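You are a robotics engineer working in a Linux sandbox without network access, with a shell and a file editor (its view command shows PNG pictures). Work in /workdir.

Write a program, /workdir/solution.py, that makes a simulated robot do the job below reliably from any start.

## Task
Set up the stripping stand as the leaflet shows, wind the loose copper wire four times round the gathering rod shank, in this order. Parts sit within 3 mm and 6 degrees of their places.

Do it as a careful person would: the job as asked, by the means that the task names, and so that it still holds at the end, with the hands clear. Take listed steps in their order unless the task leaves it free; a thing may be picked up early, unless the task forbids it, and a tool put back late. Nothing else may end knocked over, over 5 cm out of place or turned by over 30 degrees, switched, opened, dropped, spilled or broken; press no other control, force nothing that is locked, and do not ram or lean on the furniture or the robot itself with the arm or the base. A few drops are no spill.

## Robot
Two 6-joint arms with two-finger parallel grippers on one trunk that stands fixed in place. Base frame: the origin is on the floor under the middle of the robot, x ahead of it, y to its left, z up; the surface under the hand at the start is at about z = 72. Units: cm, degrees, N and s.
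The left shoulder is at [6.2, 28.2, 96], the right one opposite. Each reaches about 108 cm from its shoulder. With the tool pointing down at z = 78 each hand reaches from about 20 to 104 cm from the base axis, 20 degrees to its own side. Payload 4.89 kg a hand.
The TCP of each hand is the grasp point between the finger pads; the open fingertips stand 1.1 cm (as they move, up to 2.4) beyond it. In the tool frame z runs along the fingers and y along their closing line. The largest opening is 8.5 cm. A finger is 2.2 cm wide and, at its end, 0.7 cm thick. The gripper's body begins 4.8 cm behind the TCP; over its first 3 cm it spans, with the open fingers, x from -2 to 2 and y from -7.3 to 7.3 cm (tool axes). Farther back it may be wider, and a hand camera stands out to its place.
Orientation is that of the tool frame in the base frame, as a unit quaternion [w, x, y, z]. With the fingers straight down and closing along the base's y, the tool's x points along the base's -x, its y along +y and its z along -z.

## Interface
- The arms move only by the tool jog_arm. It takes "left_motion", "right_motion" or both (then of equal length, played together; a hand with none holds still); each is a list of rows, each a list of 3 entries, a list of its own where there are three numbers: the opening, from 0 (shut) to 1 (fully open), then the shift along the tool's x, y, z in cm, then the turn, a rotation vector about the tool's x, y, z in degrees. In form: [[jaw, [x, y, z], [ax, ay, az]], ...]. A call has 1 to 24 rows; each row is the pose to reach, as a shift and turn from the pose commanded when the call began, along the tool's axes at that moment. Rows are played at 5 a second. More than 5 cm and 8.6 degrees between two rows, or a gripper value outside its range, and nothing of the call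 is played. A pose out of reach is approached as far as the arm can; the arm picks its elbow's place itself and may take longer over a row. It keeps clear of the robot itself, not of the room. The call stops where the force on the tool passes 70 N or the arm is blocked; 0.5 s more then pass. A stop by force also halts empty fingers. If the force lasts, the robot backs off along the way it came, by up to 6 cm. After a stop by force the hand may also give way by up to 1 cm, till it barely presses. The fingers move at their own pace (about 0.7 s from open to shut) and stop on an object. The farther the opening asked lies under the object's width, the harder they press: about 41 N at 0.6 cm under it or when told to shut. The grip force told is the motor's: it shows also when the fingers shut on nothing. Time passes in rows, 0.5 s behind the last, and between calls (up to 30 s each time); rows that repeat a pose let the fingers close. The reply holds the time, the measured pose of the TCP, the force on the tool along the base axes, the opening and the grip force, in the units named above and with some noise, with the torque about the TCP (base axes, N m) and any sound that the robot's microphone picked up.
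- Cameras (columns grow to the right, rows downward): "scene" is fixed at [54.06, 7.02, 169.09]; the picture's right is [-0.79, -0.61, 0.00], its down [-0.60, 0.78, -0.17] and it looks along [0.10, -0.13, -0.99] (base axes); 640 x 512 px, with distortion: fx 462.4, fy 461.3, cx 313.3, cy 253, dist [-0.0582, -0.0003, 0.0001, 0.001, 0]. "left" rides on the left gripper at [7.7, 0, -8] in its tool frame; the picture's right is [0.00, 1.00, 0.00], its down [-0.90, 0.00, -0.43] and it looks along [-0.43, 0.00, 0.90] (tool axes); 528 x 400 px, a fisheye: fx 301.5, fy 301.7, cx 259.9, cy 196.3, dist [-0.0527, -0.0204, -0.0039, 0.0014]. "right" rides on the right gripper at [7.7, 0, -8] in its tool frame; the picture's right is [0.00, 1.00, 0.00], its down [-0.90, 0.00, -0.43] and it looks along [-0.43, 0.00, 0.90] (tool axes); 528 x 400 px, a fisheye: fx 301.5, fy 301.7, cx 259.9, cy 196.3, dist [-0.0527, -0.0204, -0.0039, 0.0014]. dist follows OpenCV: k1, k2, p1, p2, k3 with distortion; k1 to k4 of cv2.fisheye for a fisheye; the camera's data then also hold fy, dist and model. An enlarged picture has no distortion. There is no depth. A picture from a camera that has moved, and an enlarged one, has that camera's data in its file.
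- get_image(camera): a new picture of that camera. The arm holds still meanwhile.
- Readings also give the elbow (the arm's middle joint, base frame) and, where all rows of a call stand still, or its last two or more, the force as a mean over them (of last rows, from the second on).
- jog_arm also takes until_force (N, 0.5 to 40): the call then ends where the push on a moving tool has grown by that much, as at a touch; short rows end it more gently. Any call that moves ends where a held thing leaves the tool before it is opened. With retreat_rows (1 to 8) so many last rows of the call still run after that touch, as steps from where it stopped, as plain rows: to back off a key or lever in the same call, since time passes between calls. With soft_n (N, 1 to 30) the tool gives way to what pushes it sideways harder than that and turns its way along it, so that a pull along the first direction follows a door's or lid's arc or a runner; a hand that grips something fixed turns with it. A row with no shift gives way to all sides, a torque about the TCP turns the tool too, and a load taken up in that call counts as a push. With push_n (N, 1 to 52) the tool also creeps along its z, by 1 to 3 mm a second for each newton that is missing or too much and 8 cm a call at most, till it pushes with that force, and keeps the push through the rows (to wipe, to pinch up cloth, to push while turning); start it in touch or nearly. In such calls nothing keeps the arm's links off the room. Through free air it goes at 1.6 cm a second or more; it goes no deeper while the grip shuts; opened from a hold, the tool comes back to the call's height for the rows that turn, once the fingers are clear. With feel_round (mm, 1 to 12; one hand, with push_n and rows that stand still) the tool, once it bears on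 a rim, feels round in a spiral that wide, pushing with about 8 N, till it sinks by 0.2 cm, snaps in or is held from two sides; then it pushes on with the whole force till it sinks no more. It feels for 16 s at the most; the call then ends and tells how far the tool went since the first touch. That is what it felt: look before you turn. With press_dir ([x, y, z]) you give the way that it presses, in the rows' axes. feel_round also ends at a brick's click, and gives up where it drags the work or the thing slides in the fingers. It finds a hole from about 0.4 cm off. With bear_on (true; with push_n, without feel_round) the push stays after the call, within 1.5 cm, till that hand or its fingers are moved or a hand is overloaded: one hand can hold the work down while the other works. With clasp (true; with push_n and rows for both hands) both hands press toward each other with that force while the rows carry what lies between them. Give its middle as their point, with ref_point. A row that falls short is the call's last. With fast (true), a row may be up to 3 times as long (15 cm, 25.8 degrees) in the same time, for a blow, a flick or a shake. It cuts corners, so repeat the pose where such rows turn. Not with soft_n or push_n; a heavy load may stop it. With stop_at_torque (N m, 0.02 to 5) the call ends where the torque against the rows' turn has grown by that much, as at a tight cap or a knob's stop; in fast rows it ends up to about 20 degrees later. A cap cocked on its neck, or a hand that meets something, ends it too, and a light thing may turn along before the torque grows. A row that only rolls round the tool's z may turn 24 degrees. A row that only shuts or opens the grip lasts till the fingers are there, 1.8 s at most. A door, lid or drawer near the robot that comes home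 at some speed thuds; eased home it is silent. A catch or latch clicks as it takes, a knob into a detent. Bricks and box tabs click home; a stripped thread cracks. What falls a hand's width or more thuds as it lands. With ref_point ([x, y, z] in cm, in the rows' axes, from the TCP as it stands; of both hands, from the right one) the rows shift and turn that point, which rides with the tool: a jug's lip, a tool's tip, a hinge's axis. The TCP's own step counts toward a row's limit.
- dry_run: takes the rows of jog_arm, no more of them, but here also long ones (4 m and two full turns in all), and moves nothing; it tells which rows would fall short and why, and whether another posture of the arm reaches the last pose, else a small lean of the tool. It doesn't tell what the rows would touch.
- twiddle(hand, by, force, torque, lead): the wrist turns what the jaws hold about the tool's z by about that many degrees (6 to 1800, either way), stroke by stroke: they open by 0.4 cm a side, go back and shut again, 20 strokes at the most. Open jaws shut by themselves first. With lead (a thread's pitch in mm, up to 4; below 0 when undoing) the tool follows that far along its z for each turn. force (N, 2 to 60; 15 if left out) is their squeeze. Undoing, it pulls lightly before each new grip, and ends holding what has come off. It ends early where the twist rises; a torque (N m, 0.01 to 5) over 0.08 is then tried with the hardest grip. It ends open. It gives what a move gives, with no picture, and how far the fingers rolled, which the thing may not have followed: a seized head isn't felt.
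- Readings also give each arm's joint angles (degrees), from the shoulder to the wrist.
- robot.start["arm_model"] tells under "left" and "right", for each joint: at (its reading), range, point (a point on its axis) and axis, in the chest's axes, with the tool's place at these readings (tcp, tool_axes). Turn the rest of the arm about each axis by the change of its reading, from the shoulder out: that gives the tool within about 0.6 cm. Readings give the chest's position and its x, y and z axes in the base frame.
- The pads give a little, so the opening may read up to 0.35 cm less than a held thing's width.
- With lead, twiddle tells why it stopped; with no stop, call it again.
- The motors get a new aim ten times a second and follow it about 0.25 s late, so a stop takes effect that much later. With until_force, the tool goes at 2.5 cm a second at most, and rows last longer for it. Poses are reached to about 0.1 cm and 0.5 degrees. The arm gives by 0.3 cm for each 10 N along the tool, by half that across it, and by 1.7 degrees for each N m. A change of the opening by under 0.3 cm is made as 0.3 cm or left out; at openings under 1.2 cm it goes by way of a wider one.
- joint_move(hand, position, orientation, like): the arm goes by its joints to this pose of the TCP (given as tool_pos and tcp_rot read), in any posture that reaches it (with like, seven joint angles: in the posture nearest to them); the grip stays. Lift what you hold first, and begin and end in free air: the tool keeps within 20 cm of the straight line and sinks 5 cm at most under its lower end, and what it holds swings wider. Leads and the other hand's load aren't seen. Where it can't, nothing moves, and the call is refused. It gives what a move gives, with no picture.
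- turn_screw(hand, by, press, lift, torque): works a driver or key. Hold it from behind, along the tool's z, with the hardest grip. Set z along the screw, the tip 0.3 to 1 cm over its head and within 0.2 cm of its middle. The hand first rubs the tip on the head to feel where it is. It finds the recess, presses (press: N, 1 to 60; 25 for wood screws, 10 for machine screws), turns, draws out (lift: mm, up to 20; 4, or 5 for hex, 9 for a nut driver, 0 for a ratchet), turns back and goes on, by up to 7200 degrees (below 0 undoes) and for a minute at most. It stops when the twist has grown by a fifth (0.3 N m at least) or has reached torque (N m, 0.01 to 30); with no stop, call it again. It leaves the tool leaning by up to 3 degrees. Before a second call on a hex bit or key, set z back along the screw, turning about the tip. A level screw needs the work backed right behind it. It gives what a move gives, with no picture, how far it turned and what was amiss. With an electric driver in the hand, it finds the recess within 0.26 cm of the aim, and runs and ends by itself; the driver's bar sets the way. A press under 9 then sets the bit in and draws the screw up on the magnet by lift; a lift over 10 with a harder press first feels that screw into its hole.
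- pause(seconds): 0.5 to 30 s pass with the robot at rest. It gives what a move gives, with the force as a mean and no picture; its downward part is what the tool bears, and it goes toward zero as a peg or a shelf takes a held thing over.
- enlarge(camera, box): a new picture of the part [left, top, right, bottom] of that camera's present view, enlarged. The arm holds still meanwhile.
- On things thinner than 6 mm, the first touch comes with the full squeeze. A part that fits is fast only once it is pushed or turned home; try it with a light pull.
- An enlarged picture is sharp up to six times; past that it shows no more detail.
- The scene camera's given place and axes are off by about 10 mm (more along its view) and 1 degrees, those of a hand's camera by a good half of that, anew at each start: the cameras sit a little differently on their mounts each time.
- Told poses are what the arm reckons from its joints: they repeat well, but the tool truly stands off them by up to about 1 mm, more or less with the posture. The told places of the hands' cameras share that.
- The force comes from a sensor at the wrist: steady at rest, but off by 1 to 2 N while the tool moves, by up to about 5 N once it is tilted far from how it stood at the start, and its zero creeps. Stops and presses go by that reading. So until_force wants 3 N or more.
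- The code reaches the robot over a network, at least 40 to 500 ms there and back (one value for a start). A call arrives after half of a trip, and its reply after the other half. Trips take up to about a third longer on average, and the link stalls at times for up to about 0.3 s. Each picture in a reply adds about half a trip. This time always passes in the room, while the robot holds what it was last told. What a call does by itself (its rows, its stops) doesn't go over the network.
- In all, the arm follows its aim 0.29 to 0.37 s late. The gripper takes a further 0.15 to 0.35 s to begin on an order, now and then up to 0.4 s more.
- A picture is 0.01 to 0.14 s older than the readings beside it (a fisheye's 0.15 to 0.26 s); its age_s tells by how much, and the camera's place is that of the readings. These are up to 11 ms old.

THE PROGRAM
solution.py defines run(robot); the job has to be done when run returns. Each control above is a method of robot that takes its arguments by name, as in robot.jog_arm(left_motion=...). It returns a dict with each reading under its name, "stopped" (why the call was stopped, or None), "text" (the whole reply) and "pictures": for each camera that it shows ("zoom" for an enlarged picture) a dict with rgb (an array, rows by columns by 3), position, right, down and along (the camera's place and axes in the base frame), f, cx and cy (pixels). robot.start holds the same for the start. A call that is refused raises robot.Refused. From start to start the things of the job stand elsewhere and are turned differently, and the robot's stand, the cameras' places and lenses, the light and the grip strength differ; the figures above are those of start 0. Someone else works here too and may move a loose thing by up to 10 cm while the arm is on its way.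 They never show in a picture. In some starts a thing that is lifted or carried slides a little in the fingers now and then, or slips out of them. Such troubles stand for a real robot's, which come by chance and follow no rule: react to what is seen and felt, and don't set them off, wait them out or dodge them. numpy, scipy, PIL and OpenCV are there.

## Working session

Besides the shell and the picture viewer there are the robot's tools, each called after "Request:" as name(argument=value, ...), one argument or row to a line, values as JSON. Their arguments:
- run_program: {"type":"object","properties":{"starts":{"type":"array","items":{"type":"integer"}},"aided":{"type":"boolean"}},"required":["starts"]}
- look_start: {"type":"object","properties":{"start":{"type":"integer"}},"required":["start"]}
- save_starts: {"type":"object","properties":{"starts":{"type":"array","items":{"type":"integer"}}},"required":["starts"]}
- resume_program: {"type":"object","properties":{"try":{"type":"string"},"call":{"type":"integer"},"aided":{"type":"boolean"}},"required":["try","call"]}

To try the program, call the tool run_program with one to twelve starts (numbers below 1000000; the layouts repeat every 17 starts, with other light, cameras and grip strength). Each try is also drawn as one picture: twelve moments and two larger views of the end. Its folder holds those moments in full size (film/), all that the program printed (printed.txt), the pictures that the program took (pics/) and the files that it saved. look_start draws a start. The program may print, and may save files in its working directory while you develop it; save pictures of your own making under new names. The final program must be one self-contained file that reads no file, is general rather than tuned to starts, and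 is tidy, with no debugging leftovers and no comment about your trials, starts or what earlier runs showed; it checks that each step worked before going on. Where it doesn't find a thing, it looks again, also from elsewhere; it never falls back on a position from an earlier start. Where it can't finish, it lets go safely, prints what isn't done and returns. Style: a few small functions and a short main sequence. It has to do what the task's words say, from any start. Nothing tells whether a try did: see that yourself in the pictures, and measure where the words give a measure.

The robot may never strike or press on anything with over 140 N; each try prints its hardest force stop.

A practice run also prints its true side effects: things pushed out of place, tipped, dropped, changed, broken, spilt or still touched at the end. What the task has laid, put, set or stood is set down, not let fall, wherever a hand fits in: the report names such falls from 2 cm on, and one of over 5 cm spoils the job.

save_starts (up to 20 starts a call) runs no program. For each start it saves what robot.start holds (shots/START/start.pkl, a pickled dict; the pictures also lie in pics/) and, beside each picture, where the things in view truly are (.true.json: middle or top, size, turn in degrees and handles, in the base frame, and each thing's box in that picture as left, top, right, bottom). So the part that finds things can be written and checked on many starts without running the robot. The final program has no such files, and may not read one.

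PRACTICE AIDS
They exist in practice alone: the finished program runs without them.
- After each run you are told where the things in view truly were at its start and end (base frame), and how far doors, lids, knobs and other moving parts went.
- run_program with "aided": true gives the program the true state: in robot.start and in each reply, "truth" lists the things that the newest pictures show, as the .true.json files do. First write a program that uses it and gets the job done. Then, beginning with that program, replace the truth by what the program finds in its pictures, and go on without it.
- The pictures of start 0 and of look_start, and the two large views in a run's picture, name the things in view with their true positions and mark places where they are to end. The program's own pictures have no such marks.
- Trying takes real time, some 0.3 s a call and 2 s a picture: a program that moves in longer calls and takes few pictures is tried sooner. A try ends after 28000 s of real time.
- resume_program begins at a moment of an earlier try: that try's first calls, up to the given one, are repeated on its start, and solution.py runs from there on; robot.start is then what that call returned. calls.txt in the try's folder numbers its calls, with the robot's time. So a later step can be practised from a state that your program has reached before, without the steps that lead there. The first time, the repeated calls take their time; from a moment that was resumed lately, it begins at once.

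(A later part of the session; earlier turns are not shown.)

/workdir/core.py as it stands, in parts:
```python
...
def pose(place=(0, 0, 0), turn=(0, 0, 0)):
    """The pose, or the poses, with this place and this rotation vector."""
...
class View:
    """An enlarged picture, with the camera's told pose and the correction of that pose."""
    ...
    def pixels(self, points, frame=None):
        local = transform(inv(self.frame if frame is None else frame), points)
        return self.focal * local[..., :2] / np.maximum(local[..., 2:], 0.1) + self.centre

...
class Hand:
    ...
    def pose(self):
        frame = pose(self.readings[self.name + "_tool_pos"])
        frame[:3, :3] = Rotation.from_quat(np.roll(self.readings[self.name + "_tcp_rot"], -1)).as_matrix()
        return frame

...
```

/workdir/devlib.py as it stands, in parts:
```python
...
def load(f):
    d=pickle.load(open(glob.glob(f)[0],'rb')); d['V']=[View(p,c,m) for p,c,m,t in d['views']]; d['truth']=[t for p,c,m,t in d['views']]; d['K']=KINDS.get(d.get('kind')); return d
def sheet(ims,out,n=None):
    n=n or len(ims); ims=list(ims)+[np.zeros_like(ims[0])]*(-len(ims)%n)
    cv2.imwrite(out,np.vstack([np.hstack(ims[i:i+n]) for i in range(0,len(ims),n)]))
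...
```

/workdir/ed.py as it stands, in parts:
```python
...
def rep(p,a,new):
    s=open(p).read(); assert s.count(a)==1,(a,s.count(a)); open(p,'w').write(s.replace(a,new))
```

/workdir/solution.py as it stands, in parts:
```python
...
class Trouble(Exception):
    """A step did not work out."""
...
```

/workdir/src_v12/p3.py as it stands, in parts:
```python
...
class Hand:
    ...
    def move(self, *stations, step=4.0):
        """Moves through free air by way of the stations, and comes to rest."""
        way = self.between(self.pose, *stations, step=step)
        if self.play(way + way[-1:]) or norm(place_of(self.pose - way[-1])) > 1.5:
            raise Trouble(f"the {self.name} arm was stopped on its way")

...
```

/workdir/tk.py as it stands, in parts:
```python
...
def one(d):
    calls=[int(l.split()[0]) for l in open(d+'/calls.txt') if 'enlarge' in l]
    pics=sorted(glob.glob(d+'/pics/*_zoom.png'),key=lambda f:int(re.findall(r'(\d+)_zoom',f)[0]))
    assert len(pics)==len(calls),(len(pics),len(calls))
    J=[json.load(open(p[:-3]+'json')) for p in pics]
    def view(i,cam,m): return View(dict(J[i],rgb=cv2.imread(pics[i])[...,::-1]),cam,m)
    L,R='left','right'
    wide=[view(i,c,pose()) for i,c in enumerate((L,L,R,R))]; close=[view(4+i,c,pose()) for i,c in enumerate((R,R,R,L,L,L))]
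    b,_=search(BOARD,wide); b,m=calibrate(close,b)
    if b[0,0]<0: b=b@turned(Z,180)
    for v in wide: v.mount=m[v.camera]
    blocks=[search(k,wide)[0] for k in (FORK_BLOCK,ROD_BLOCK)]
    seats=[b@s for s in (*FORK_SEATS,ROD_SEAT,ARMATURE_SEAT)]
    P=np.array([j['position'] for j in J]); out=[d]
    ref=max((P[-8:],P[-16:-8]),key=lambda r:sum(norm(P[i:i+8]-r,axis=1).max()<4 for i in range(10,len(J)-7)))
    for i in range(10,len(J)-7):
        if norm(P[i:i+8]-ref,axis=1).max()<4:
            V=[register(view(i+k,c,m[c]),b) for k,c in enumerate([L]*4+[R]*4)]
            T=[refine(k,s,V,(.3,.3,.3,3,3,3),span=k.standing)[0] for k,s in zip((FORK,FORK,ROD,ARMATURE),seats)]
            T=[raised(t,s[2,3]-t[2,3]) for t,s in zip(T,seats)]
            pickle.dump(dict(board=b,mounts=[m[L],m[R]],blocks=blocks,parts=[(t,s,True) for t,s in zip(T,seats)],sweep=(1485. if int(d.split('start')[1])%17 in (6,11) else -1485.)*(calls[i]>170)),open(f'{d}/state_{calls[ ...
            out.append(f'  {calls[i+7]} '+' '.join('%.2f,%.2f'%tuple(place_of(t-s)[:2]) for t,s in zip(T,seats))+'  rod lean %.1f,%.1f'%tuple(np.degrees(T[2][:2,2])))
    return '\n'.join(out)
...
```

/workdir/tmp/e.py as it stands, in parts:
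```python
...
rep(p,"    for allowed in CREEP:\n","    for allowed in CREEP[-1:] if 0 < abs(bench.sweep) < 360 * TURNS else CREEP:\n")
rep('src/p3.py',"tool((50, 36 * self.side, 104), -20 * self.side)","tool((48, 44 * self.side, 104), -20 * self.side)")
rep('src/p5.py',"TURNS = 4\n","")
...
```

View /workdir/tmp/a.png

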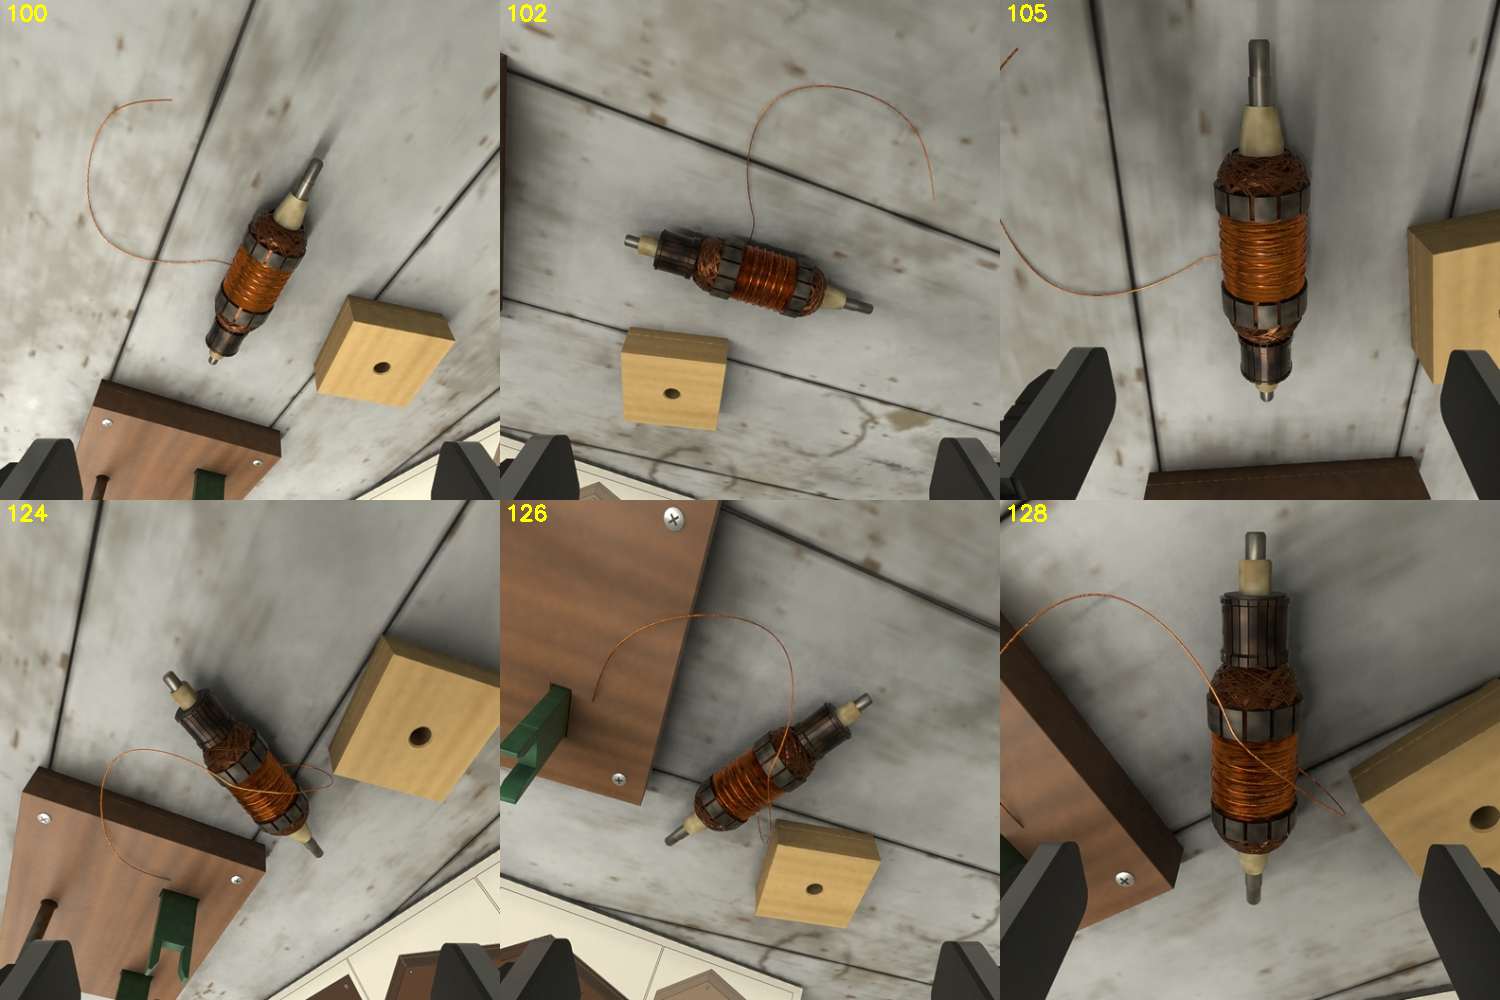

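```bash
cd /workdir && python3 - <<'P'
from ed import *
rep('src/p3.py','''raise Trouble(f"the {self.name} arm was stopped on its way")''','''raise Trouble(f"the {self.name} arm stopped short ({self.readings['stopped'] or 'no reason given'})")''')
P
rm -rf src_v12; cp -r src src_v12; ./build.sh; md5sum solution.py; python3 -m pyflakes solution.py 2>&1 | head; awk 'length>120' solution.py | wc -l
```

```text
1247 main.py
86e93ea1ca4cebc3a72bab85865e8741  solution.py
python3.13: No module named pyflakes
0
```

Request:
run_program(
  starts=[150,151,152,153,154,155,156,157,158,159,160,161],
)

```text
start 150: the program ran to its end; ended at 750 s after 252 calls; force stops 0; side effects: none; picture: runs/073_start150/film.png
truly, at the start (base frame, cm): stand fork middle [74.7, -28.2, 77.2], turned -63.0 degrees; stand fork middle [77.0, -32.6, 77.2], turned -63.0 degrees; gathering rod middle [90.8, 8.7, 80.5], turned -129.0 degrees; scorched armature middle [64.5, 12.1, 73.8], turned -115.0 degrees; loose copper wire middle [63.1, 13.5, 73.4]; gathering rod shank top [90.8, 8.7, 80.5], turned -135.0 degrees; slotted block middle [75.9, -30.4, 73.1], turned -63.0 degrees
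truly, at the end (base frame, cm): stand fork middle [77.3, 0.8, 77.0], turned -90.0 degrees; stand fork middle [77.3, -10.9, 77.0], turned -90.0 degrees; gathering rod middle [68.9, -4.0, 80.6], turned -136.0 degrees; scorched armature middle [77.2, -4.5, 79.6], turned -90.0 degrees; loose copper wire middle [74.6, -4.1, 80.6]; gathering rod shank top [68.9, -4.0, 80.6], turned 10.0 degrees; slotted block middle [75.9, -30.4, 73.1], turned -63.0 degrees
The stand is set up and the wire is wound.

start 151: the program ran to its end; ended at 782 s after 250 calls; force stops 0; side effects: none; picture: runs/073_start151/film.png
truly, at the start (base frame, cm): stand fork middle [76.1, -17.4, 77.2], turned -117.0 degrees; stand fork middle [73.8, -21.8, 77.2], turned -117.0 degrees; gathering rod middle [84.0, 23.2, 80.5], turned -95.0 degrees; scorched armature middle [75.8, 21.8, 73.8], turned -85.0 degrees; loose copper wire middle [73.9, 22.3, 73.4]; gathering rod shank top [84.0, 23.2, 80.5], turned 180.0 degrees; slotted block middle [75.0, -19.6, 73.1], turned -117.0 degrees; rod block middle [84.0, 23.2, 73.4], turned -95.0 degrees
truly, at the end (base frame, cm): stand fork middle [77.3, 5.8, 77.0], turned -90.0 degrees; stand fork middle [77.3, -5.9, 77.0], turned -90.0 degrees; gathering rod middle [68.9, 1.0, 80.6], turned -116.0 degrees; scorched armature middle [77.2, 0.5, 79.6], turned -90.0 degrees; loose copper wire middle [74.9, 0.8, 80.2]; gathering rod shank top [68.9, 1.0, 80.6], turned 12.0 degrees
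The stand is set up and the wire is wound.

start 152: the program ran to its end; ended at 672 s after 222 calls; force stops 0; side effects: none; picture: runs/073_start152/film.png
truly, at the start (base frame, cm): stand fork middle [69.5, -21.4, 77.2], turned -106.0 degrees; stand fork middle [68.2, -26.3, 77.2], turned -106.0 degrees; gathering rod middle [87.2, 13.0, 80.5], turned -82.0 degrees; scorched armature middle [76.6, 19.2, 73.8], turned -87.0 degrees; loose copper wire middle [74.6, 19.8, 73.4]; gathering rod shank top [87.2, 13.0, 80.5], turned -86.0 degrees; slotted block middle [68.8, -23.8, 73.1], turned -106.0 degrees
truly, at the end (base frame, cm): stand fork middle [82.3, 0.8, 77.0], turned -90.0 degrees; stand fork middle [82.3, -10.9, 77.0], turned -90.0 degrees; gathering rod middle [73.9, -4.0, 80.6], turned -92.0 degrees; scorched armature middle [82.3, -4.5, 79.6], turned -90.0 degrees; loose copper wire middle [79.7, -4.1, 80.6]; gathering rod shank top [73.9, -4.0, 80.6], turned 9.0 degrees; slotted block middle [68.9, -23.9, 73.1], turned -106.0 degrees
The stand is set up and the wire is wound.

start 153: the program ran to its end; ended at 841 s after 299 calls; force stops 0; side effects: none; picture: runs/073_start153/film.png
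truly, at the start (base frame, cm): stand fork middle [70.8, -25.5, 77.2], turned -56.0 degrees; stand fork middle [73.6, -29.6, 77.2], turned -56.0 degrees; gathering rod middle [86.5, 11.1, 80.5], turned -105.0 degrees; scorched armature middle [70.3, 22.6, 73.8], turned -63.0 degrees; loose copper wire middle [68.3, 22.3, 73.4]; gathering rod shank top [86.5, 11.1, 80.5], turned 180.0 degrees; slotted block middle [72.2, -27.6, 73.1], turned -56.0 degrees
truly, at the end (base frame, cm): stand fork middle [77.3, 0.8, 77.0], turned -90.0 degrees; stand fork middle [77.3, -10.9, 77.0], turned -90.0 degrees; gathering rod middle [68.8, -4.0, 80.5], turned -109.0 degrees; scorched armature middle [77.2, -4.6, 79.6], turned -90.0 degrees; loose copper wire middle [74.7, -4.1, 80.5]; gathering rod shank top [68.8, -4.0, 80.5], turned -1.0 degrees; slotted block middle [72.2, -27.6, 73.1], turned -56.0 degrees
The stand is set up and the wire is wound.

start 154: the program ran to its end; ended at 845 s after 275 calls; force stops 0; side effects: none; picture: runs/073_start154/film.png
truly, at the start (base frame, cm): stand fork middle [68.5, -27.3, 77.2], turned -68.0 degrees; stand fork middle [70.4, -31.9, 77.2], turned -68.0 degrees; gathering rod middle [80.2, 9.3, 80.5], turned -95.0 degrees; scorched armature middle [62.6, 14.3, 73.8], turned -107.0 degrees; loose copper wire middle [61.0, 15.5, 73.4]; gathering rod shank top [80.2, 9.3, 80.5], turned -95.0 degrees; slotted block middle [69.4, -29.6, 73.1], turned -68.0 degrees; rod block middle [80.2, 9.3, 73.4], turned -95.0 degrees
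truly, at the end (base frame, cm): stand fork middle [72.3, -4.1, 77.0], turned -90.0 degrees; stand fork middle [72.3, -15.9, 77.0], turned -90.0 degrees; gathering rod middle [63.8, -9.1, 80.6], turned -120.0 degrees; scorched armature middle [72.4, -9.6, 79.6], turned -90.0 degrees; loose copper wire middle [69.4, -9.3, 80.7]; gathering rod shank top [63.8, -9.1, 80.6], turned -15.0 degrees; slotted block middle [69.4, -29.6, 73.1], turned -68.0 degrees
The stand is set up and the wire is wound.

start 155: the program ran to its end; ended at 669 s after 224 calls; force stops 0; side effects: none; picture: runs/073_start155/film.png
truly, at the start (base frame, cm): stand fork middle [84.4, -24.7, 77.2], turned -95.0 degrees; stand fork middle [84.0, -29.7, 77.2], turned -95.0 degrees; gathering rod middle [87.3, 14.4, 80.5], turned -124.0 degrees; scorched armature middle [64.5, 16.3, 73.8], turned -102.0 degrees; loose copper wire middle [62.8, 17.4, 73.4]; gathering rod shank top [87.3, 14.4, 80.5], turned -104.0 degrees; slotted block middle [84.2, -27.2, 73.1], turned -95.0 degrees; rod block middle [87.3, 14.4, 73.4], turned -124.0 degrees
truly, at the end (base frame, cm): stand fork middle [77.3, 0.8, 77.0], turned -90.0 degrees; stand fork middle [77.3, -10.9, 77.0], turned -90.0 degrees; gathering rod middle [68.8, -4.0, 80.6], turned -138.0 degrees; scorched armature middle [77.3, -4.6, 79.6], turned -90.0 degrees; loose copper wire middle [74.8, -4.1, 80.5]; gathering rod shank top [68.8, -4.0, 80.6], turned 7.0 degrees
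The stand is set up and the wire is wound.

start 156: the program ran to its end; ended at 916 s after 325 calls; force stops 0; side effects: none; picture: runs/073_start156/film.png
truly, at the start (base frame, cm): stand fork middle [80.0, -14.1, 77.2], turned -106.0 degrees; stand fork middle [78.7, -18.9, 77.2], turned -106.0 degrees; gathering rod middle [82.1, 26.4, 80.5], turned -122.0 degrees; scorched armature middle [61.7, 23.1, 73.8], turned -179.0 degrees; loose copper wire middle [62.4, 25.0, 73.4]; gathering rod shank top [82.1, 26.4, 80.5], turned -117.0 degrees; slotted block middle [79.4, -16.5, 73.1], turned -106.0 degrees; rod block middle [82.1, 26.4, 73.4], turned -122.0 degrees
truly, at the end (base frame, cm): stand fork middle [72.3, 10.8, 77.0], turned -90.0 degrees; stand fork middle [72.3, -0.9, 77.0], turned -90.0 degrees; gathering rod middle [63.8, 6.0, 80.5], turned 129.0 degrees; scorched armature middle [72.2, 5.5, 79.6], turned -91.0 degrees; loose copper wire middle [69.7, 5.9, 80.6]; gathering rod shank top [63.8, 6.0, 80.5], turned -170.0 degrees
Trouble: the left arm stopped short (stopped in row 15 (left hand): the held thing left the tool; the commanded pose is now the measured one).
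The stand is set up and the wire is wound.

start 157: the program ran to its end; ended at 842 s after 313 calls; force stops 0; side effects: none; picture: runs/073_start157/film.png
truly, at the start (base frame, cm): stand fork middle [88.3, -21.6, 77.2], turned -121.0 degrees; stand fork middle [85.7, -25.9, 77.2], turned -121.0 degrees; gathering rod middle [93.2, 23.4, 80.5], turned -78.0 degrees; scorched armature middle [74.2, 19.4, 73.8], turned -141.0 degrees; loose copper wire middle [73.5, 21.3, 73.4]; gathering rod shank top [93.2, 23.4, 80.5], turned -69.0 degrees; slotted block middle [87.0, -23.7, 73.1], turned -121.0 degrees
truly, at the end (base frame, cm): stand fork middle [87.3, -5.9, 77.0], turned -90.0 degrees; stand fork middle [87.3, 5.8, 77.0], turned -90.0 degrees; gathering rod middle [78.8, 1.0, 80.5], turned -95.0 degrees; scorched armature middle [87.2, 0.4, 79.6], turned -90.0 degrees; loose copper wire middle [84.7, 0.8, 80.5]; gathering rod shank top [78.8, 1.0, 80.5], turned 4.0 degrees
The stand is set up and the wire is wound.

start 158: the program ran to its end; ended at 747 s after 251 calls; force stops 0; side effects: none; picture: runs/073_start158/film.png
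truly, at the start (base frame, cm): stand fork middle [85.5, -19.1, 77.2], turned -87.0 degrees; stand fork middle [85.7, -24.1, 77.2], turned -87.0 degrees; gathering rod middle [83.8, 24.7, 80.5], turned -76.0 degrees; scorched armature middle [90.9, 6.4, 73.8], turned -138.0 degrees; loose copper wire middle [90.1, 8.3, 73.4]; gathering rod shank top [83.8, 24.7, 80.5], turned 0.0 degrees; rod block middle [83.8, 24.7, 73.4], turned -76.0 degrees
truly, at the end (base frame, cm): stand fork middle [77.3, 5.8, 77.0], turned -90.0 degrees; stand fork middle [77.3, -5.8, 77.0], turned -90.0 degrees; gathering rod middle [68.8, 1.0, 80.6], turned -99.0 degrees; scorched armature middle [77.2, 0.5, 79.6], turned -91.0 degrees; loose copper wire middle [74.5, 0.8, 80.6]; gathering rod shank top [68.8, 1.0, 80.6], turned 13.0 degrees
The stand is set up and the wire is wound.

start 159: the program ran to its end; ended at 903 s after 275 calls; force stops 0; side effects: none; picture: runs/073_start159/film.png
truly, at the start (base frame, cm): stand fork middle [59.1, -19.2, 77.2], turned -58.0 degrees; stand fork middle [61.7, -23.4, 77.2], turned -58.0 degrees; gathering rod middle [83.2, 17.9, 80.5], turned -80.0 degrees; scorched armature middle [67.5, 17.2, 73.8], turned 21.0 degrees; loose copper wire middle [67.5, 17.5, 73.9]; gathering rod shank top [83.2, 17.9, 80.5], turned -76.0 degrees; slotted block middle [60.4, -21.3, 73.1], turned -58.0 degrees; rod block middle [83.2, 17.9, 73.4], turned -80.0 degrees
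truly, at the end (base frame, cm): stand fork middle [77.3, 5.8, 77.0], turned -90.0 degrees; stand fork middle [77.3, -5.9, 77.0], turned -90.0 degrees; gathering rod middle [68.7, 1.0, 80.6], turned -106.0 degrees; scorched armature middle [77.4, 0.5, 79.6], turned -90.0 degrees; loose copper wire middle [73.8, 0.6, 81.4]; gathering rod shank top [68.7, 1.0, 80.6], turned 165.0 degrees; slotted block middle [60.4, -21.3, 73.1], turned -58.0 degrees
The stand is set up and the wire is wound.

start 160: the program ran to its end; ended at 900 s after 301 calls; force stops 0; side effects: none; picture: runs/073_start160/film.png
truly, at the start (base frame, cm): stand fork middle [90.2, -19.3, 77.2], turned -125.0 degrees; stand fork middle [87.4, -23.4, 77.2], turned -125.0 degrees; gathering rod middle [94.4, 17.6, 80.5], turned -108.0 degrees; scorched armature middle [72.9, 25.2, 73.8], turned -119.0 degrees; loose copper wire middle [71.6, 26.7, 73.4]; gathering rod shank top [94.4, 17.6, 80.5], turned 180.0 degrees; slotted block middle [88.8, -21.4, 73.1], turned -125.0 degrees
truly, at the end (base frame, cm): stand fork middle [82.3, -5.9, 77.0], turned -90.0 degrees; stand fork middle [82.3, 5.8, 77.0], turned -90.0 degrees; gathering rod middle [73.8, 1.0, 80.5], turned -118.0 degrees; scorched armature middle [82.2, 0.5, 79.6], turned -90.0 degrees; loose copper wire middle [79.6, 0.9, 80.6]; gathering rod shank top [73.8, 1.0, 80.5], turned 1.0 degrees
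The stand is set up and the wire is wound.

start 161: the program ran to its end; ended at 882 s after 301 calls; force stops 0; side effects: none; picture: runs/073_start161/film.png
truly, at the start (base frame, cm): stand fork middle [75.3, -26.9, 77.2], turned -65.0 degrees; stand fork middle [77.4, -31.4, 77.2], turned -65.0 degrees; gathering rod middle [82.4, 14.1, 80.5], turned -86.0 degrees; scorched armature middle [70.7, 11.6, 73.8], turned -75.0 degrees; loose copper wire middle [68.6, 11.7, 73.4]; gathering rod shank top [82.4, 14.1, 80.5], turned -88.0 degrees; slotted block middle [76.3, -29.1, 73.1], turned -65.0 degrees; rod block middle [82.4, 14.1, 73.4], turned -86.0 degrees
truly, at the end (base frame, cm): stand fork middle [77.3, -4.2, 77.0], turned -90.0 degrees; stand fork middle [77.3, -15.8, 77.0], turned -90.0 degrees; gathering rod middle [68.8, -9.0, 80.5], turned -93.0 degrees; scorched armature middle [77.2, -9.6, 79.6], turned -91.0 degrees; loose copper wire middle [74.6, -9.1, 80.5]; gathering rod shank top [68.8, -9.0, 80.5], turned 4.0 degrees; slotted block middle [76.3, -29.1, 73.1], turned -65.0 degrees
The stand is set up and the wire is wound.
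```

```bash
cd /workdir; cat > tm.py <<'P'
# tm.py rundir:x,y ...: coil strips from a clean run's last pictures (views 3 and 7), rod at x,y
from devlib import *
import sys,re
ims=[]
for a in sys.argv[2:]:
    n,xy=a.split(':'); d=f'runs/{sys.argv[1]}_start{n}'; x,y=map(float,xy.split(','))
    pics=sorted(glob.glob(d+'/pics/*_zoom.png'),key=lambda f:int(re.findall(r'(\d+)_zoom',f)[0]))[-8:]
    for k in (3,7):
        v=View(dict(json.load(open(pics[k][:-3]+'json')),rgb=cv2.imread(pics[k])[...,::-1]),'left',pose())
        p,q=v.pixels(np.array([[x,y,77.5],[x,y,88.8]])); u=(q-p)/500; w=np.array([-u[1],u[0]])
        M=np.c_[w,-u,q-100*w]
        im=cv2.warpAffine(cv2.imread(pics[k]),M,(200,500),flags=cv2.INTER_CUBIC|cv2.WARP_INVERSE_MAP)
        im=np.uint8(np.clip(255*(im/255)**.7*1.1,0,255)); cv2.putText(im,n,(2,18),0,.65,(0,255,255),2); ims.append(im)
sheet(ims,'tmp/a.png',8)
P
python3 tm.py 073 150:68.8,-4 151:68.8,1 152:73.8,-4 153:68.8,-4 154:63.8,-9 155:68.8,-4 156:63.8,6 157:78.8,1 158:68.8,1 159:68.8,1 160:73.8,1 161:68.8,-9
```

```text
(no output)
```

View /workdir/tmp/a.png

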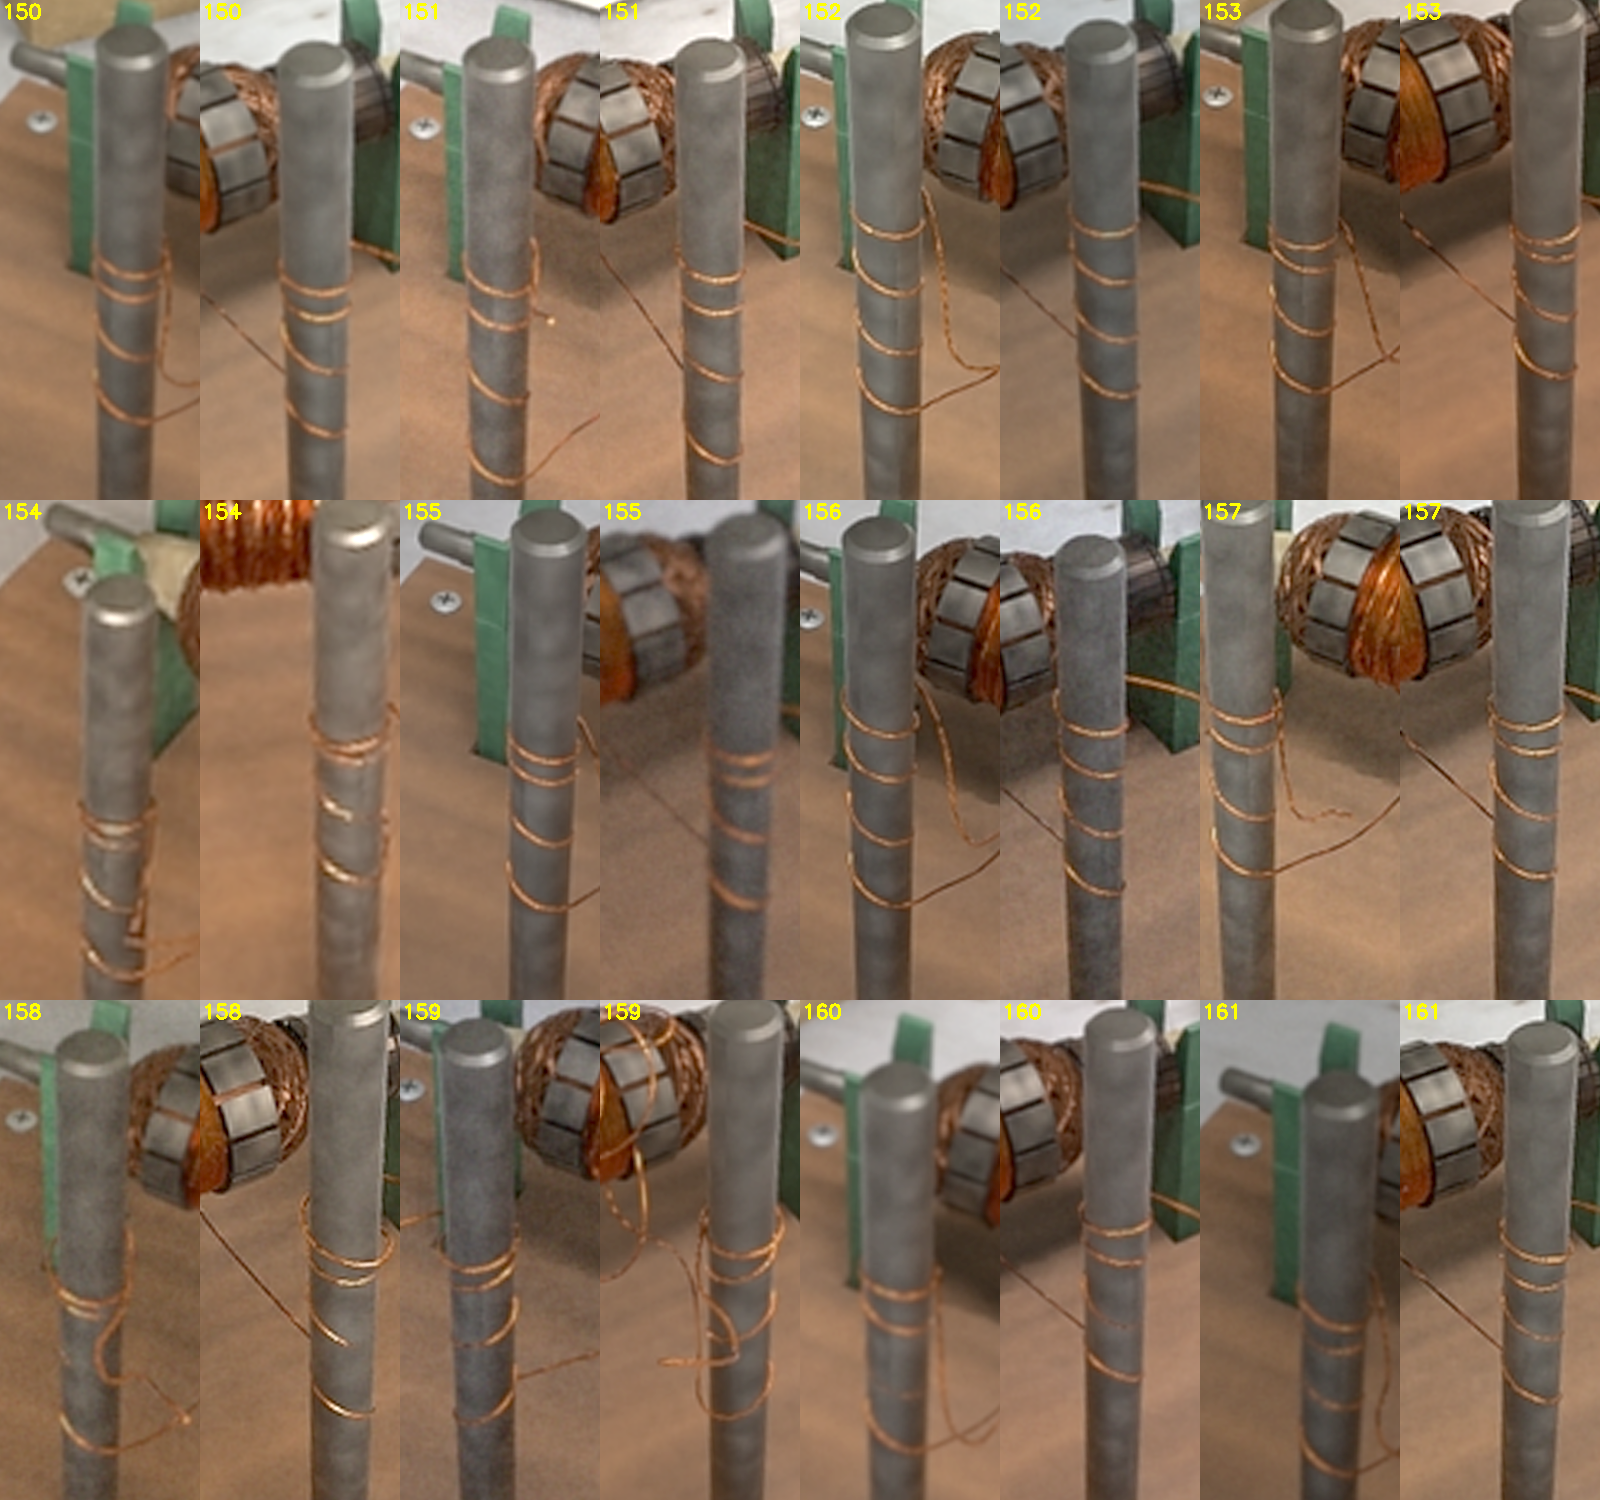

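Request:
run_program(
  starts=[162,163,164,165,166,176,181,5003,70001,333333,612345,900017],
)

```text
start 162: the program ran to its end; ended at 1681 s after 549 calls; force stops 0; side effects: none; picture: runs/074_start162/film.png
truly, at the start (base frame, cm): stand fork middle [79.1, -27.7, 77.2], turned -121.0 degrees; stand fork middle [76.5, -31.9, 77.2], turned -121.0 degrees; gathering rod middle [87.9, 21.2, 80.5], turned -105.0 degrees; scorched armature middle [75.3, 10.4, 73.8], turned -158.0 degrees; loose copper wire middle [75.2, 12.4, 73.4]; gathering rod shank top [87.9, 21.2, 80.5], turned -99.0 degrees; slotted block middle [77.8, -29.8, 73.1], turned -121.0 degrees; rod block middle [87.9, 21.2, 73.4], turned -105.0 degrees
truly, at the end (base frame, cm): stand fork middle [82.3, 0.8, 77.0], turned -90.0 degrees; stand fork middle [82.3, -10.9, 77.0], turned -90.0 degrees; gathering rod middle [73.8, -4.0, 80.5], turned -155.0 degrees; scorched armature middle [82.2, -4.4, 79.6], turned -90.0 degrees; loose copper wire middle [79.6, -3.7, 80.4]; gathering rod shank top [73.8, -4.0, 80.5], turned 6.0 degrees
Trouble: the right arm stopped short (stopped in row 15 (right hand): the held thing left the tool; the commanded pose is now the measured one).
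Trouble: the fork lay awkwardly and had to be moved first.
Trouble: the fork is not in the fingers.
Trouble: the fork is not in the fingers.
Trouble: the fork is not in the fingers.
Trouble: the fork lay awkwardly and had to be moved first.
Trouble: the fork lay awkwardly and had to be moved first.
The stand is set up and the wire is wound.

start 163: the program ran to its end; ended at 710 s after 252 calls; force stops 0; side effects: none; picture: runs/074_start163/film.png
truly, at the start (base frame, cm): stand fork middle [75.4, -25.8, 77.2], turned -126.0 degrees; stand fork middle [72.4, -29.8, 77.2], turned -126.0 degrees; gathering rod middle [78.2, 12.6, 80.5], turned -81.0 degrees; scorched armature middle [61.4, 16.4, 73.8], turned 170.0 degrees; loose copper wire middle [62.4, 18.1, 73.4]; gathering rod shank top [78.2, 12.6, 80.5], turned 0.0 degrees; rod block middle [78.2, 12.6, 73.4], turned -81.0 degrees; leaflet middle [96.3, 8.6, 85.3], turned -93.0 degrees
truly, at the end (base frame, cm): stand fork middle [72.3, 0.8, 77.0], turned -90.0 degrees; stand fork middle [72.3, -10.9, 77.0], turned -90.0 degrees; gathering rod middle [63.8, -4.0, 80.6], turned -93.0 degrees; scorched armature middle [72.3, -4.5, 79.6], turned -90.0 degrees; loose copper wire middle [69.7, -4.1, 80.6]; gathering rod shank top [63.8, -4.0, 80.6], turned 7.0 degrees; slotted block middle [73.9, -27.8, 73.1], turned -126.0 degrees
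The stand is set up and the wire is wound.

start 164: the program ran to its end; ended at 3343 s after 1159 calls; force stops 0; side effects: none; picture: runs/074_start164/film.png
truly, at the start (base frame, cm): stand fork middle [75.4, -22.7, 77.2], turned -101.0 degrees; stand fork middle [74.5, -27.6, 77.2], turned -101.0 degrees; gathering rod middle [95.1, 20.4, 80.5], turned -88.0 degrees; scorched armature middle [74.5, 11.9, 73.8], turned 48.0 degrees; loose copper wire middle [72.4, 10.3, 73.6]; gathering rod shank top [95.1, 20.4, 80.5], turned -88.0 degrees; rod block middle [95.1, 20.4, 73.4], turned -88.0 degrees; slotted block middle [75.0, -25.2, 73.1], turned -101.0 degrees
truly, at the end (base frame, cm): stand fork middle [87.3, 0.9, 77.0], turned -90.0 degrees; stand fork middle [87.3, -10.9, 77.0], turned -90.0 degrees; gathering rod middle [79.0, -4.1, 80.6], turned -25.0 degrees; scorched armature middle [87.2, -4.6, 79.6], turned -90.0 degrees; loose copper wire middle [83.6, -3.4, 80.4]; gathering rod shank top [79.0, -4.1, 80.6], turned -14.0 degrees
Trouble: the wire's free end was not found.
Trouble: the wire's free end was not found.
The stand is set up and the wire is wound.

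start 165: the program ran to its end; ended at 766 s after 251 calls; force stops 0; side effects: none; picture: runs/074_start165/film.png
truly, at the start (base frame, cm): stand fork middle [62.1, -16.3, 77.2], turned -83.0 degrees; stand fork middle [62.7, -21.3, 77.2], turned -83.0 degrees; gathering rod middle [83.0, 23.7, 80.5], turned -79.0 degrees; scorched armature middle [72.3, 26.0, 73.8], turned -88.0 degrees; loose copper wire middle [70.3, 26.6, 73.4]; gathering rod shank top [83.0, 23.7, 80.5], turned -86.0 degrees; slotted block middle [62.4, -18.8, 73.1], turned -83.0 degrees; rod block middle [83.0, 23.7, 73.4], turned -79.0 degrees
truly, at the end (base frame, cm): stand fork middle [77.3, 5.8, 77.0], turned -90.0 degrees; stand fork middle [77.3, -5.9, 77.0], turned -90.0 degrees; gathering rod middle [68.9, 1.0, 80.6], turned -64.0 degrees; scorched armature middle [77.2, 0.4, 79.6], turned -90.0 degrees; loose copper wire middle [74.6, 0.8, 80.6]; gathering rod shank top [68.9, 1.0, 80.6], turned -8.0 degrees; slotted block middle [62.4, -18.8, 73.1], turned -83.0 degrees
The stand is set up and the wire is wound.

start 166: the program ran to its end; ended at 720 s after 252 calls; force stops 0; side effects: none; picture: runs/074_start166/film.png
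truly, at the start (base frame, cm): stand fork middle [61.7, -25.0, 77.2], turned -104.0 degrees; stand fork middle [60.5, -29.9, 77.2], turned -104.0 degrees; gathering rod middle [85.3, 9.8, 80.5], turned -81.0 degrees; scorched armature middle [67.7, 21.2, 73.8], turned -77.0 degrees; loose copper wire middle [65.7, 21.4, 73.4]; gathering rod shank top [85.3, 9.8, 80.5], turned -86.0 degrees; slotted block middle [61.1, -27.5, 73.1], turned -104.0 degrees; leaflet middle [105.9, -10.3, 85.3], turned -90.0 degrees
truly, at the end (base frame, cm): stand fork middle [72.3, 0.8, 77.0], turned -90.0 degrees; stand fork middle [72.3, -10.9, 77.0], turned -90.0 degrees; gathering rod middle [63.8, -4.0, 80.5], turned -71.0 degrees; scorched armature middle [72.2, -4.5, 79.6], turned -90.0 degrees; loose copper wire middle [69.6, -4.1, 80.5]; gathering rod shank top [63.8, -4.0, 80.5], turned 90.0 degrees; slotted block middle [61.3, -27.7, 73.1], turned -108.0 degrees
The stand is set up and the wire is wound.

start 176: the program ran to its end; ended at 7307 s after 2911 calls; force stops 0; side effects: strip wire is still touched; picture: runs/074_start176/film.png
truly, at the start (base frame, cm): stand fork middle [59.1, -19.2, 77.2], turned -58.0 degrees; stand fork middle [61.7, -23.4, 77.2], turned -58.0 degrees; gathering rod middle [83.2, 17.9, 80.5], turned -80.0 degrees; scorched armature middle [67.5, 17.2, 73.8], turned 21.0 degrees; loose copper wire middle [67.5, 17.5, 73.9]; gathering rod shank top [83.2, 17.9, 80.5], turned -76.0 degrees; slotted block middle [60.4, -21.3, 73.1], turned -58.0 degrees; rod block middle [83.2, 17.9, 73.4], turned -80.0 degrees
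truly, at the end (base frame, cm): stand fork middle [77.3, 6.0, 77.0], turned -90.0 degrees; stand fork middle [77.3, -6.0, 77.0], turned -90.0 degrees; gathering rod middle [68.8, 1.0, 80.5], turned -143.0 degrees; scorched armature middle [77.4, 0.2, 79.6], turned -90.0 degrees; loose copper wire middle [59.9, 23.7, 86.9]; gathering rod shank top [68.8, 1.0, 80.5], turned 129.0 degrees; slotted block middle [60.4, -21.2, 73.1], turned -58.0 degrees
Trouble: the right arm stopped short (stopped in row 4 (right hand): the held thing left the tool; the commanded pose is now the measured one).
Trouble: a part has left its seat.
Trouble: the rod lay awkwardly and had to be moved first.
Trouble: the wire's free end was not found.
Trouble: the wire's free end was not found.
Trouble: the wire's free end was not found.
Trouble: the wire's free end was not found.
Trouble: the wire's free end was not found.
Trouble: the wire's free end was not found.
Trouble: the wire's free end was not found.
Trouble: the wire's free end was not found.
Trouble: the wire's free end was not found.
Trouble: the wire's free end was not found.
Trouble: the wire's free end was not found.
Trouble: the wire's free end was not found.
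Trouble: the wire's free end was not found.
Trouble: the wire's free end was not found.
Trouble: the wire's free end was not found.
Trouble: the wire's free end was not found.
Trouble: the wire's free end was not found.
Not done: the wire is not wound.

start 181: the program ran to its end; ended at 1291 s after 455 calls; force stops 0; side effects: none; picture: runs/074_start181/film.png
truly, at the start (base frame, cm): stand fork middle [75.4, -22.7, 77.2], turned -101.0 degrees; stand fork middle [74.5, -27.6, 77.2], turned -101.0 degrees; gathering rod middle [95.1, 20.4, 80.5], turned -88.0 degrees; scorched armature middle [74.5, 11.9, 73.8], turned 48.0 degrees; loose copper wire middle [72.4, 10.3, 73.6]; gathering rod shank top [95.1, 20.4, 80.5], turned -88.0 degrees; slotted block middle [75.0, -25.2, 73.1], turned -101.0 degrees; rod block middle [95.1, 20.4, 73.4], turned -88.0 degrees
truly, at the end (base frame, cm): stand fork middle [87.3, 0.8, 77.0], turned -90.0 degrees; stand fork middle [87.3, -11.0, 77.0], turned -90.0 degrees; gathering rod middle [78.8, -4.1, 80.6], turned 178.0 degrees; scorched armature middle [87.2, -4.7, 79.6], turned -90.0 degrees; loose copper wire middle [83.9, -3.7, 79.7]; gathering rod shank top [78.8, -4.1, 80.6], turned -23.0 degrees
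The stand is set up and the wire is wound.

start 5003: the program ran to its end; ended at 908 s after 332 calls; force stops 0; side effects: none; picture: runs/074_start5003/film.png
truly, at the start (base frame, cm): stand fork middle [85.5, -19.1, 77.2], turned -87.0 degrees; stand fork middle [85.7, -24.1, 77.2], turned -87.0 degrees; gathering rod middle [83.8, 24.7, 80.5], turned -76.0 degrees; scorched armature middle [90.9, 6.4, 73.8], turned -138.0 degrees; loose copper wire middle [90.1, 8.3, 73.4]; gathering rod shank top [83.8, 24.7, 80.5], turned 0.0 degrees; rod block middle [83.8, 24.7, 73.4], turned -76.0 degrees
truly, at the end (base frame, cm): stand fork middle [77.3, 5.8, 77.0], turned -90.0 degrees; stand fork middle [77.3, -5.9, 77.0], turned -90.0 degrees; gathering rod middle [68.8, 1.0, 80.5], turned -53.0 degrees; scorched armature middle [77.4, 0.4, 79.6], turned -90.0 degrees; loose copper wire middle [74.8, 1.0, 80.5]; gathering rod shank top [68.8, 1.0, 80.5], turned 152.0 degrees
The stand is set up and the wire is wound.

start 70001: the program ran to its end; ended at 1086 s after 356 calls; force stops 0; side effects: none; picture: runs/074_start70001/film.png
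truly, at the start (base frame, cm): stand fork middle [62.1, -16.3, 77.2], turned -83.0 degrees; stand fork middle [62.7, -21.3, 77.2], turned -83.0 degrees; gathering rod middle [83.0, 23.7, 80.5], turned -79.0 degrees; scorched armature middle [72.3, 26.0, 73.8], turned -88.0 degrees; loose copper wire middle [70.3, 26.6, 73.4]; gathering rod shank top [83.0, 23.7, 80.5], turned -86.0 degrees; slotted block middle [62.4, -18.8, 73.1], turned -83.0 degrees; rod block middle [83.0, 23.7, 73.4], turned -79.0 degrees
truly, at the end (base frame, cm): stand fork middle [77.3, -5.9, 77.0], turned 90.0 degrees; stand fork middle [77.3, 5.8, 77.0], turned -90.0 degrees; gathering rod middle [68.8, 1.0, 80.6], turned -76.0 degrees; scorched armature middle [77.3, 0.4, 79.6], turned -90.0 degrees; loose copper wire middle [74.7, 1.0, 80.6]; gathering rod shank top [68.8, 1.0, 80.6], turned -16.0 degrees; slotted block middle [62.4, -18.9, 73.1], turned -84.0 degrees
Trouble: the right arm stopped short (stopped in row 5 (right hand): the held thing left the tool; the commanded pose is now the measured one).
The stand is set up and the wire is wound.

start 333333: the program ran to its end; ended at 699 s after 227 calls; force stops 0; side effects: none; picture: runs/074_start333333/film.png
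truly, at the start (base frame, cm): stand fork middle [74.7, -28.2, 77.2], turned -63.0 degrees; stand fork middle [77.0, -32.6, 77.2], turned -63.0 degrees; gathering rod middle [90.8, 8.7, 80.5], turned -129.0 degrees; scorched armature middle [64.5, 12.1, 73.8], turned -115.0 degrees; loose copper wire middle [63.1, 13.5, 73.4]; gathering rod shank top [90.8, 8.7, 80.5], turned -135.0 degrees; slotted block middle [75.9, -30.4, 73.1], turned -63.0 degrees; rod block middle [90.8, 8.7, 73.4], turned -129.0 degrees
truly, at the end (base frame, cm): stand fork middle [77.3, 0.8, 77.0], turned -90.0 degrees; stand fork middle [77.3, -10.8, 77.0], turned -90.0 degrees; gathering rod middle [68.8, -4.0, 80.6], turned -138.0 degrees; scorched armature middle [77.3, -4.5, 79.6], turned -91.0 degrees; loose copper wire middle [74.6, -4.1, 80.6]; gathering rod shank top [68.8, -4.0, 80.6], turned 7.0 degrees; slotted block middle [75.9, -30.4, 73.1], turned -63.0 degrees
The stand is set up and the wire is wound.

start 612345: the program ran to its end; ended at 927 s after 329 calls; force stops 0; side effects: none; picture: runs/074_start612345/film.png
truly, at the start (base frame, cm): stand fork middle [85.5, -19.1, 77.2], turned -87.0 degrees; stand fork middle [85.7, -24.1, 77.2], turned -87.0 degrees; gathering rod middle [83.8, 24.7, 80.5], turned -76.0 degrees; scorched armature middle [90.9, 6.4, 73.8], turned -138.0 degrees; loose copper wire middle [90.1, 8.3, 73.4]; gathering rod shank top [83.8, 24.7, 80.5], turned 0.0 degrees; slotted block middle [85.6, -21.6, 73.1], turned -87.0 degrees
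truly, at the end (base frame, cm): stand fork middle [77.3, 5.8, 77.0], turned -90.0 degrees; stand fork middle [77.3, -5.8, 77.0], turned -90.0 degrees; gathering rod middle [68.8, 1.0, 80.5], turned -72.0 degrees; scorched armature middle [77.3, 0.4, 79.6], turned -91.0 degrees; loose copper wire middle [74.7, 1.1, 80.5]; gathering rod shank top [68.8, 1.0, 80.5], turned 90.0 degrees
The stand is set up and the wire is wound.

start 900017: the program ran to its end; ended at 797 s after 282 calls; force stops 0; side effects: none; picture: runs/074_start900017/film.png
truly, at the start (base frame, cm): stand fork middle [80.0, -14.1, 77.2], turned -106.0 degrees; stand fork middle [78.7, -18.9, 77.2], turned -106.0 degrees; gathering rod middle [82.1, 26.4, 80.5], turned -122.0 degrees; scorched armature middle [61.7, 23.1, 73.8], turned -179.0 degrees; loose copper wire middle [62.4, 25.0, 73.4]; gathering rod shank top [82.1, 26.4, 80.5], turned -117.0 degrees; slotted block middle [79.4, -16.5, 73.1], turned -106.0 degrees; rod block middle [82.1, 26.4, 73.4], turned -122.0 degrees; leaflet middle [102.4, -5.1, 85.3], turned -85.0 degrees
truly, at the end (base frame, cm): stand fork middle [72.3, 10.8, 77.0], turned -90.0 degrees; stand fork middle [72.3, -0.9, 77.0], turned -90.0 degrees; gathering rod middle [63.8, 5.9, 80.6], turned -142.0 degrees; scorched armature middle [72.3, 5.5, 79.6], turned -90.0 degrees; loose copper wire middle [69.6, 5.7, 80.6]; gathering rod shank top [63.8, 5.9, 80.6], turned -12.0 degrees
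The stand is set up and the wire is wound.
```

```bash
cd /workdir; python3 tm.py 074 162:73.8,-4 163:63.8,-4 164:78.8,-4 165:68.8,1 166:63.8,-4 181:78.8,-4 5003:68.8,1 70001:68.8,1 333333:68.8,-4 612345:68.8,1 900017:63.8,6; python3 - <<'P'
import glob,re,json,numpy as np
for n,hi in ((176,420),(164,480)):
    d=f'runs/074_start{n}'
    L=[l.split() for l in open(d+'/calls.txt')]
    calls=[int(l[0]) for l in L if l[3]=='enlarge']
    pics=sorted(glob.glob(d+'/pics/*_zoom.json'),key=lambda f:int(re.findall(r'(\d+)_zoom',f)[0]))
    print(n,len(calls),len(pics),' '.join(f"{k}:{json.load(open(p))['position'][2]:.0f}" for k,p in zip(calls,pics) if 120<k<hi))
P
```

```text
176 948 948 121:100 124:97 126:98 128:90 136:112 137:94 144:100 147:100 150:106 152:103 154:104 157:100 160:106 162:103 164:104 167:100 176:95 179:95 182:95 185:95 188:95 191:95 193:95 201:106 203:103 205:104 208:100 211:106 213:103 215:104 218:100 221:120 223:123 226:120 228:123 231:100 233:101 241:120 243:123 246:120 248:123 251:98 253:99 256:86 264:105 265:103 267:105 268:103 270:105 271:104 276:105 277:103 284:100 287:100 290:106 292:103 294:104 297:100 300:106 302:103 304:104 307:100 310:95 319:106 321:103 323:104 326:100 329:106 331:103 333:104 336:100 339:95 348:106 350:103 352:104 355:100 358:106 360:103 362:104 365:100 368:96 377:106 379:103 381:104 384:100 387:106 389:103 391:104 394:100 397:96 406:106 408:103 410:104 413:100 416:106 418:103
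164 327 327 123:100 126:100 129:106 132:103 134:104 137:100 140:106 142:103 144:104 147:100 151:108 154:104 156:105 159:101 163:106 166:110 169:108 172:101 183:93 186:95 189:94 192:95 194:94 196:95 204:106 207:103 209:104 212:100 215:106 217:103 219:104 222:100 225:94 235:106 238:103 240:104 243:100 246:106 248:103 250:104 253:100 255:104 265:106 268:103 270:104 273:100 276:106 278:103 280:104 283:100 285:104 295:106 298:103 300:104 303:100 306:106 308:103 310:104 313:100 316:96 326:106 329:103 331:104 334:100 337:106 339:103 341:104 344:100 346:104 356:106 359:103 361:104 364:100 367:106 369:103 371:104 374:100 377:94 386:94 395:94 405:106 408:103 410:104 413:100 416:106 418:103 420:104 423:100 425:104 435:106 438:103 440:104 443:100 446:106 448:103 450:104 453:100 456:120 458:123 461:120 463:123 466:106 469:103 471:104 474:100 477:106 479:103
```

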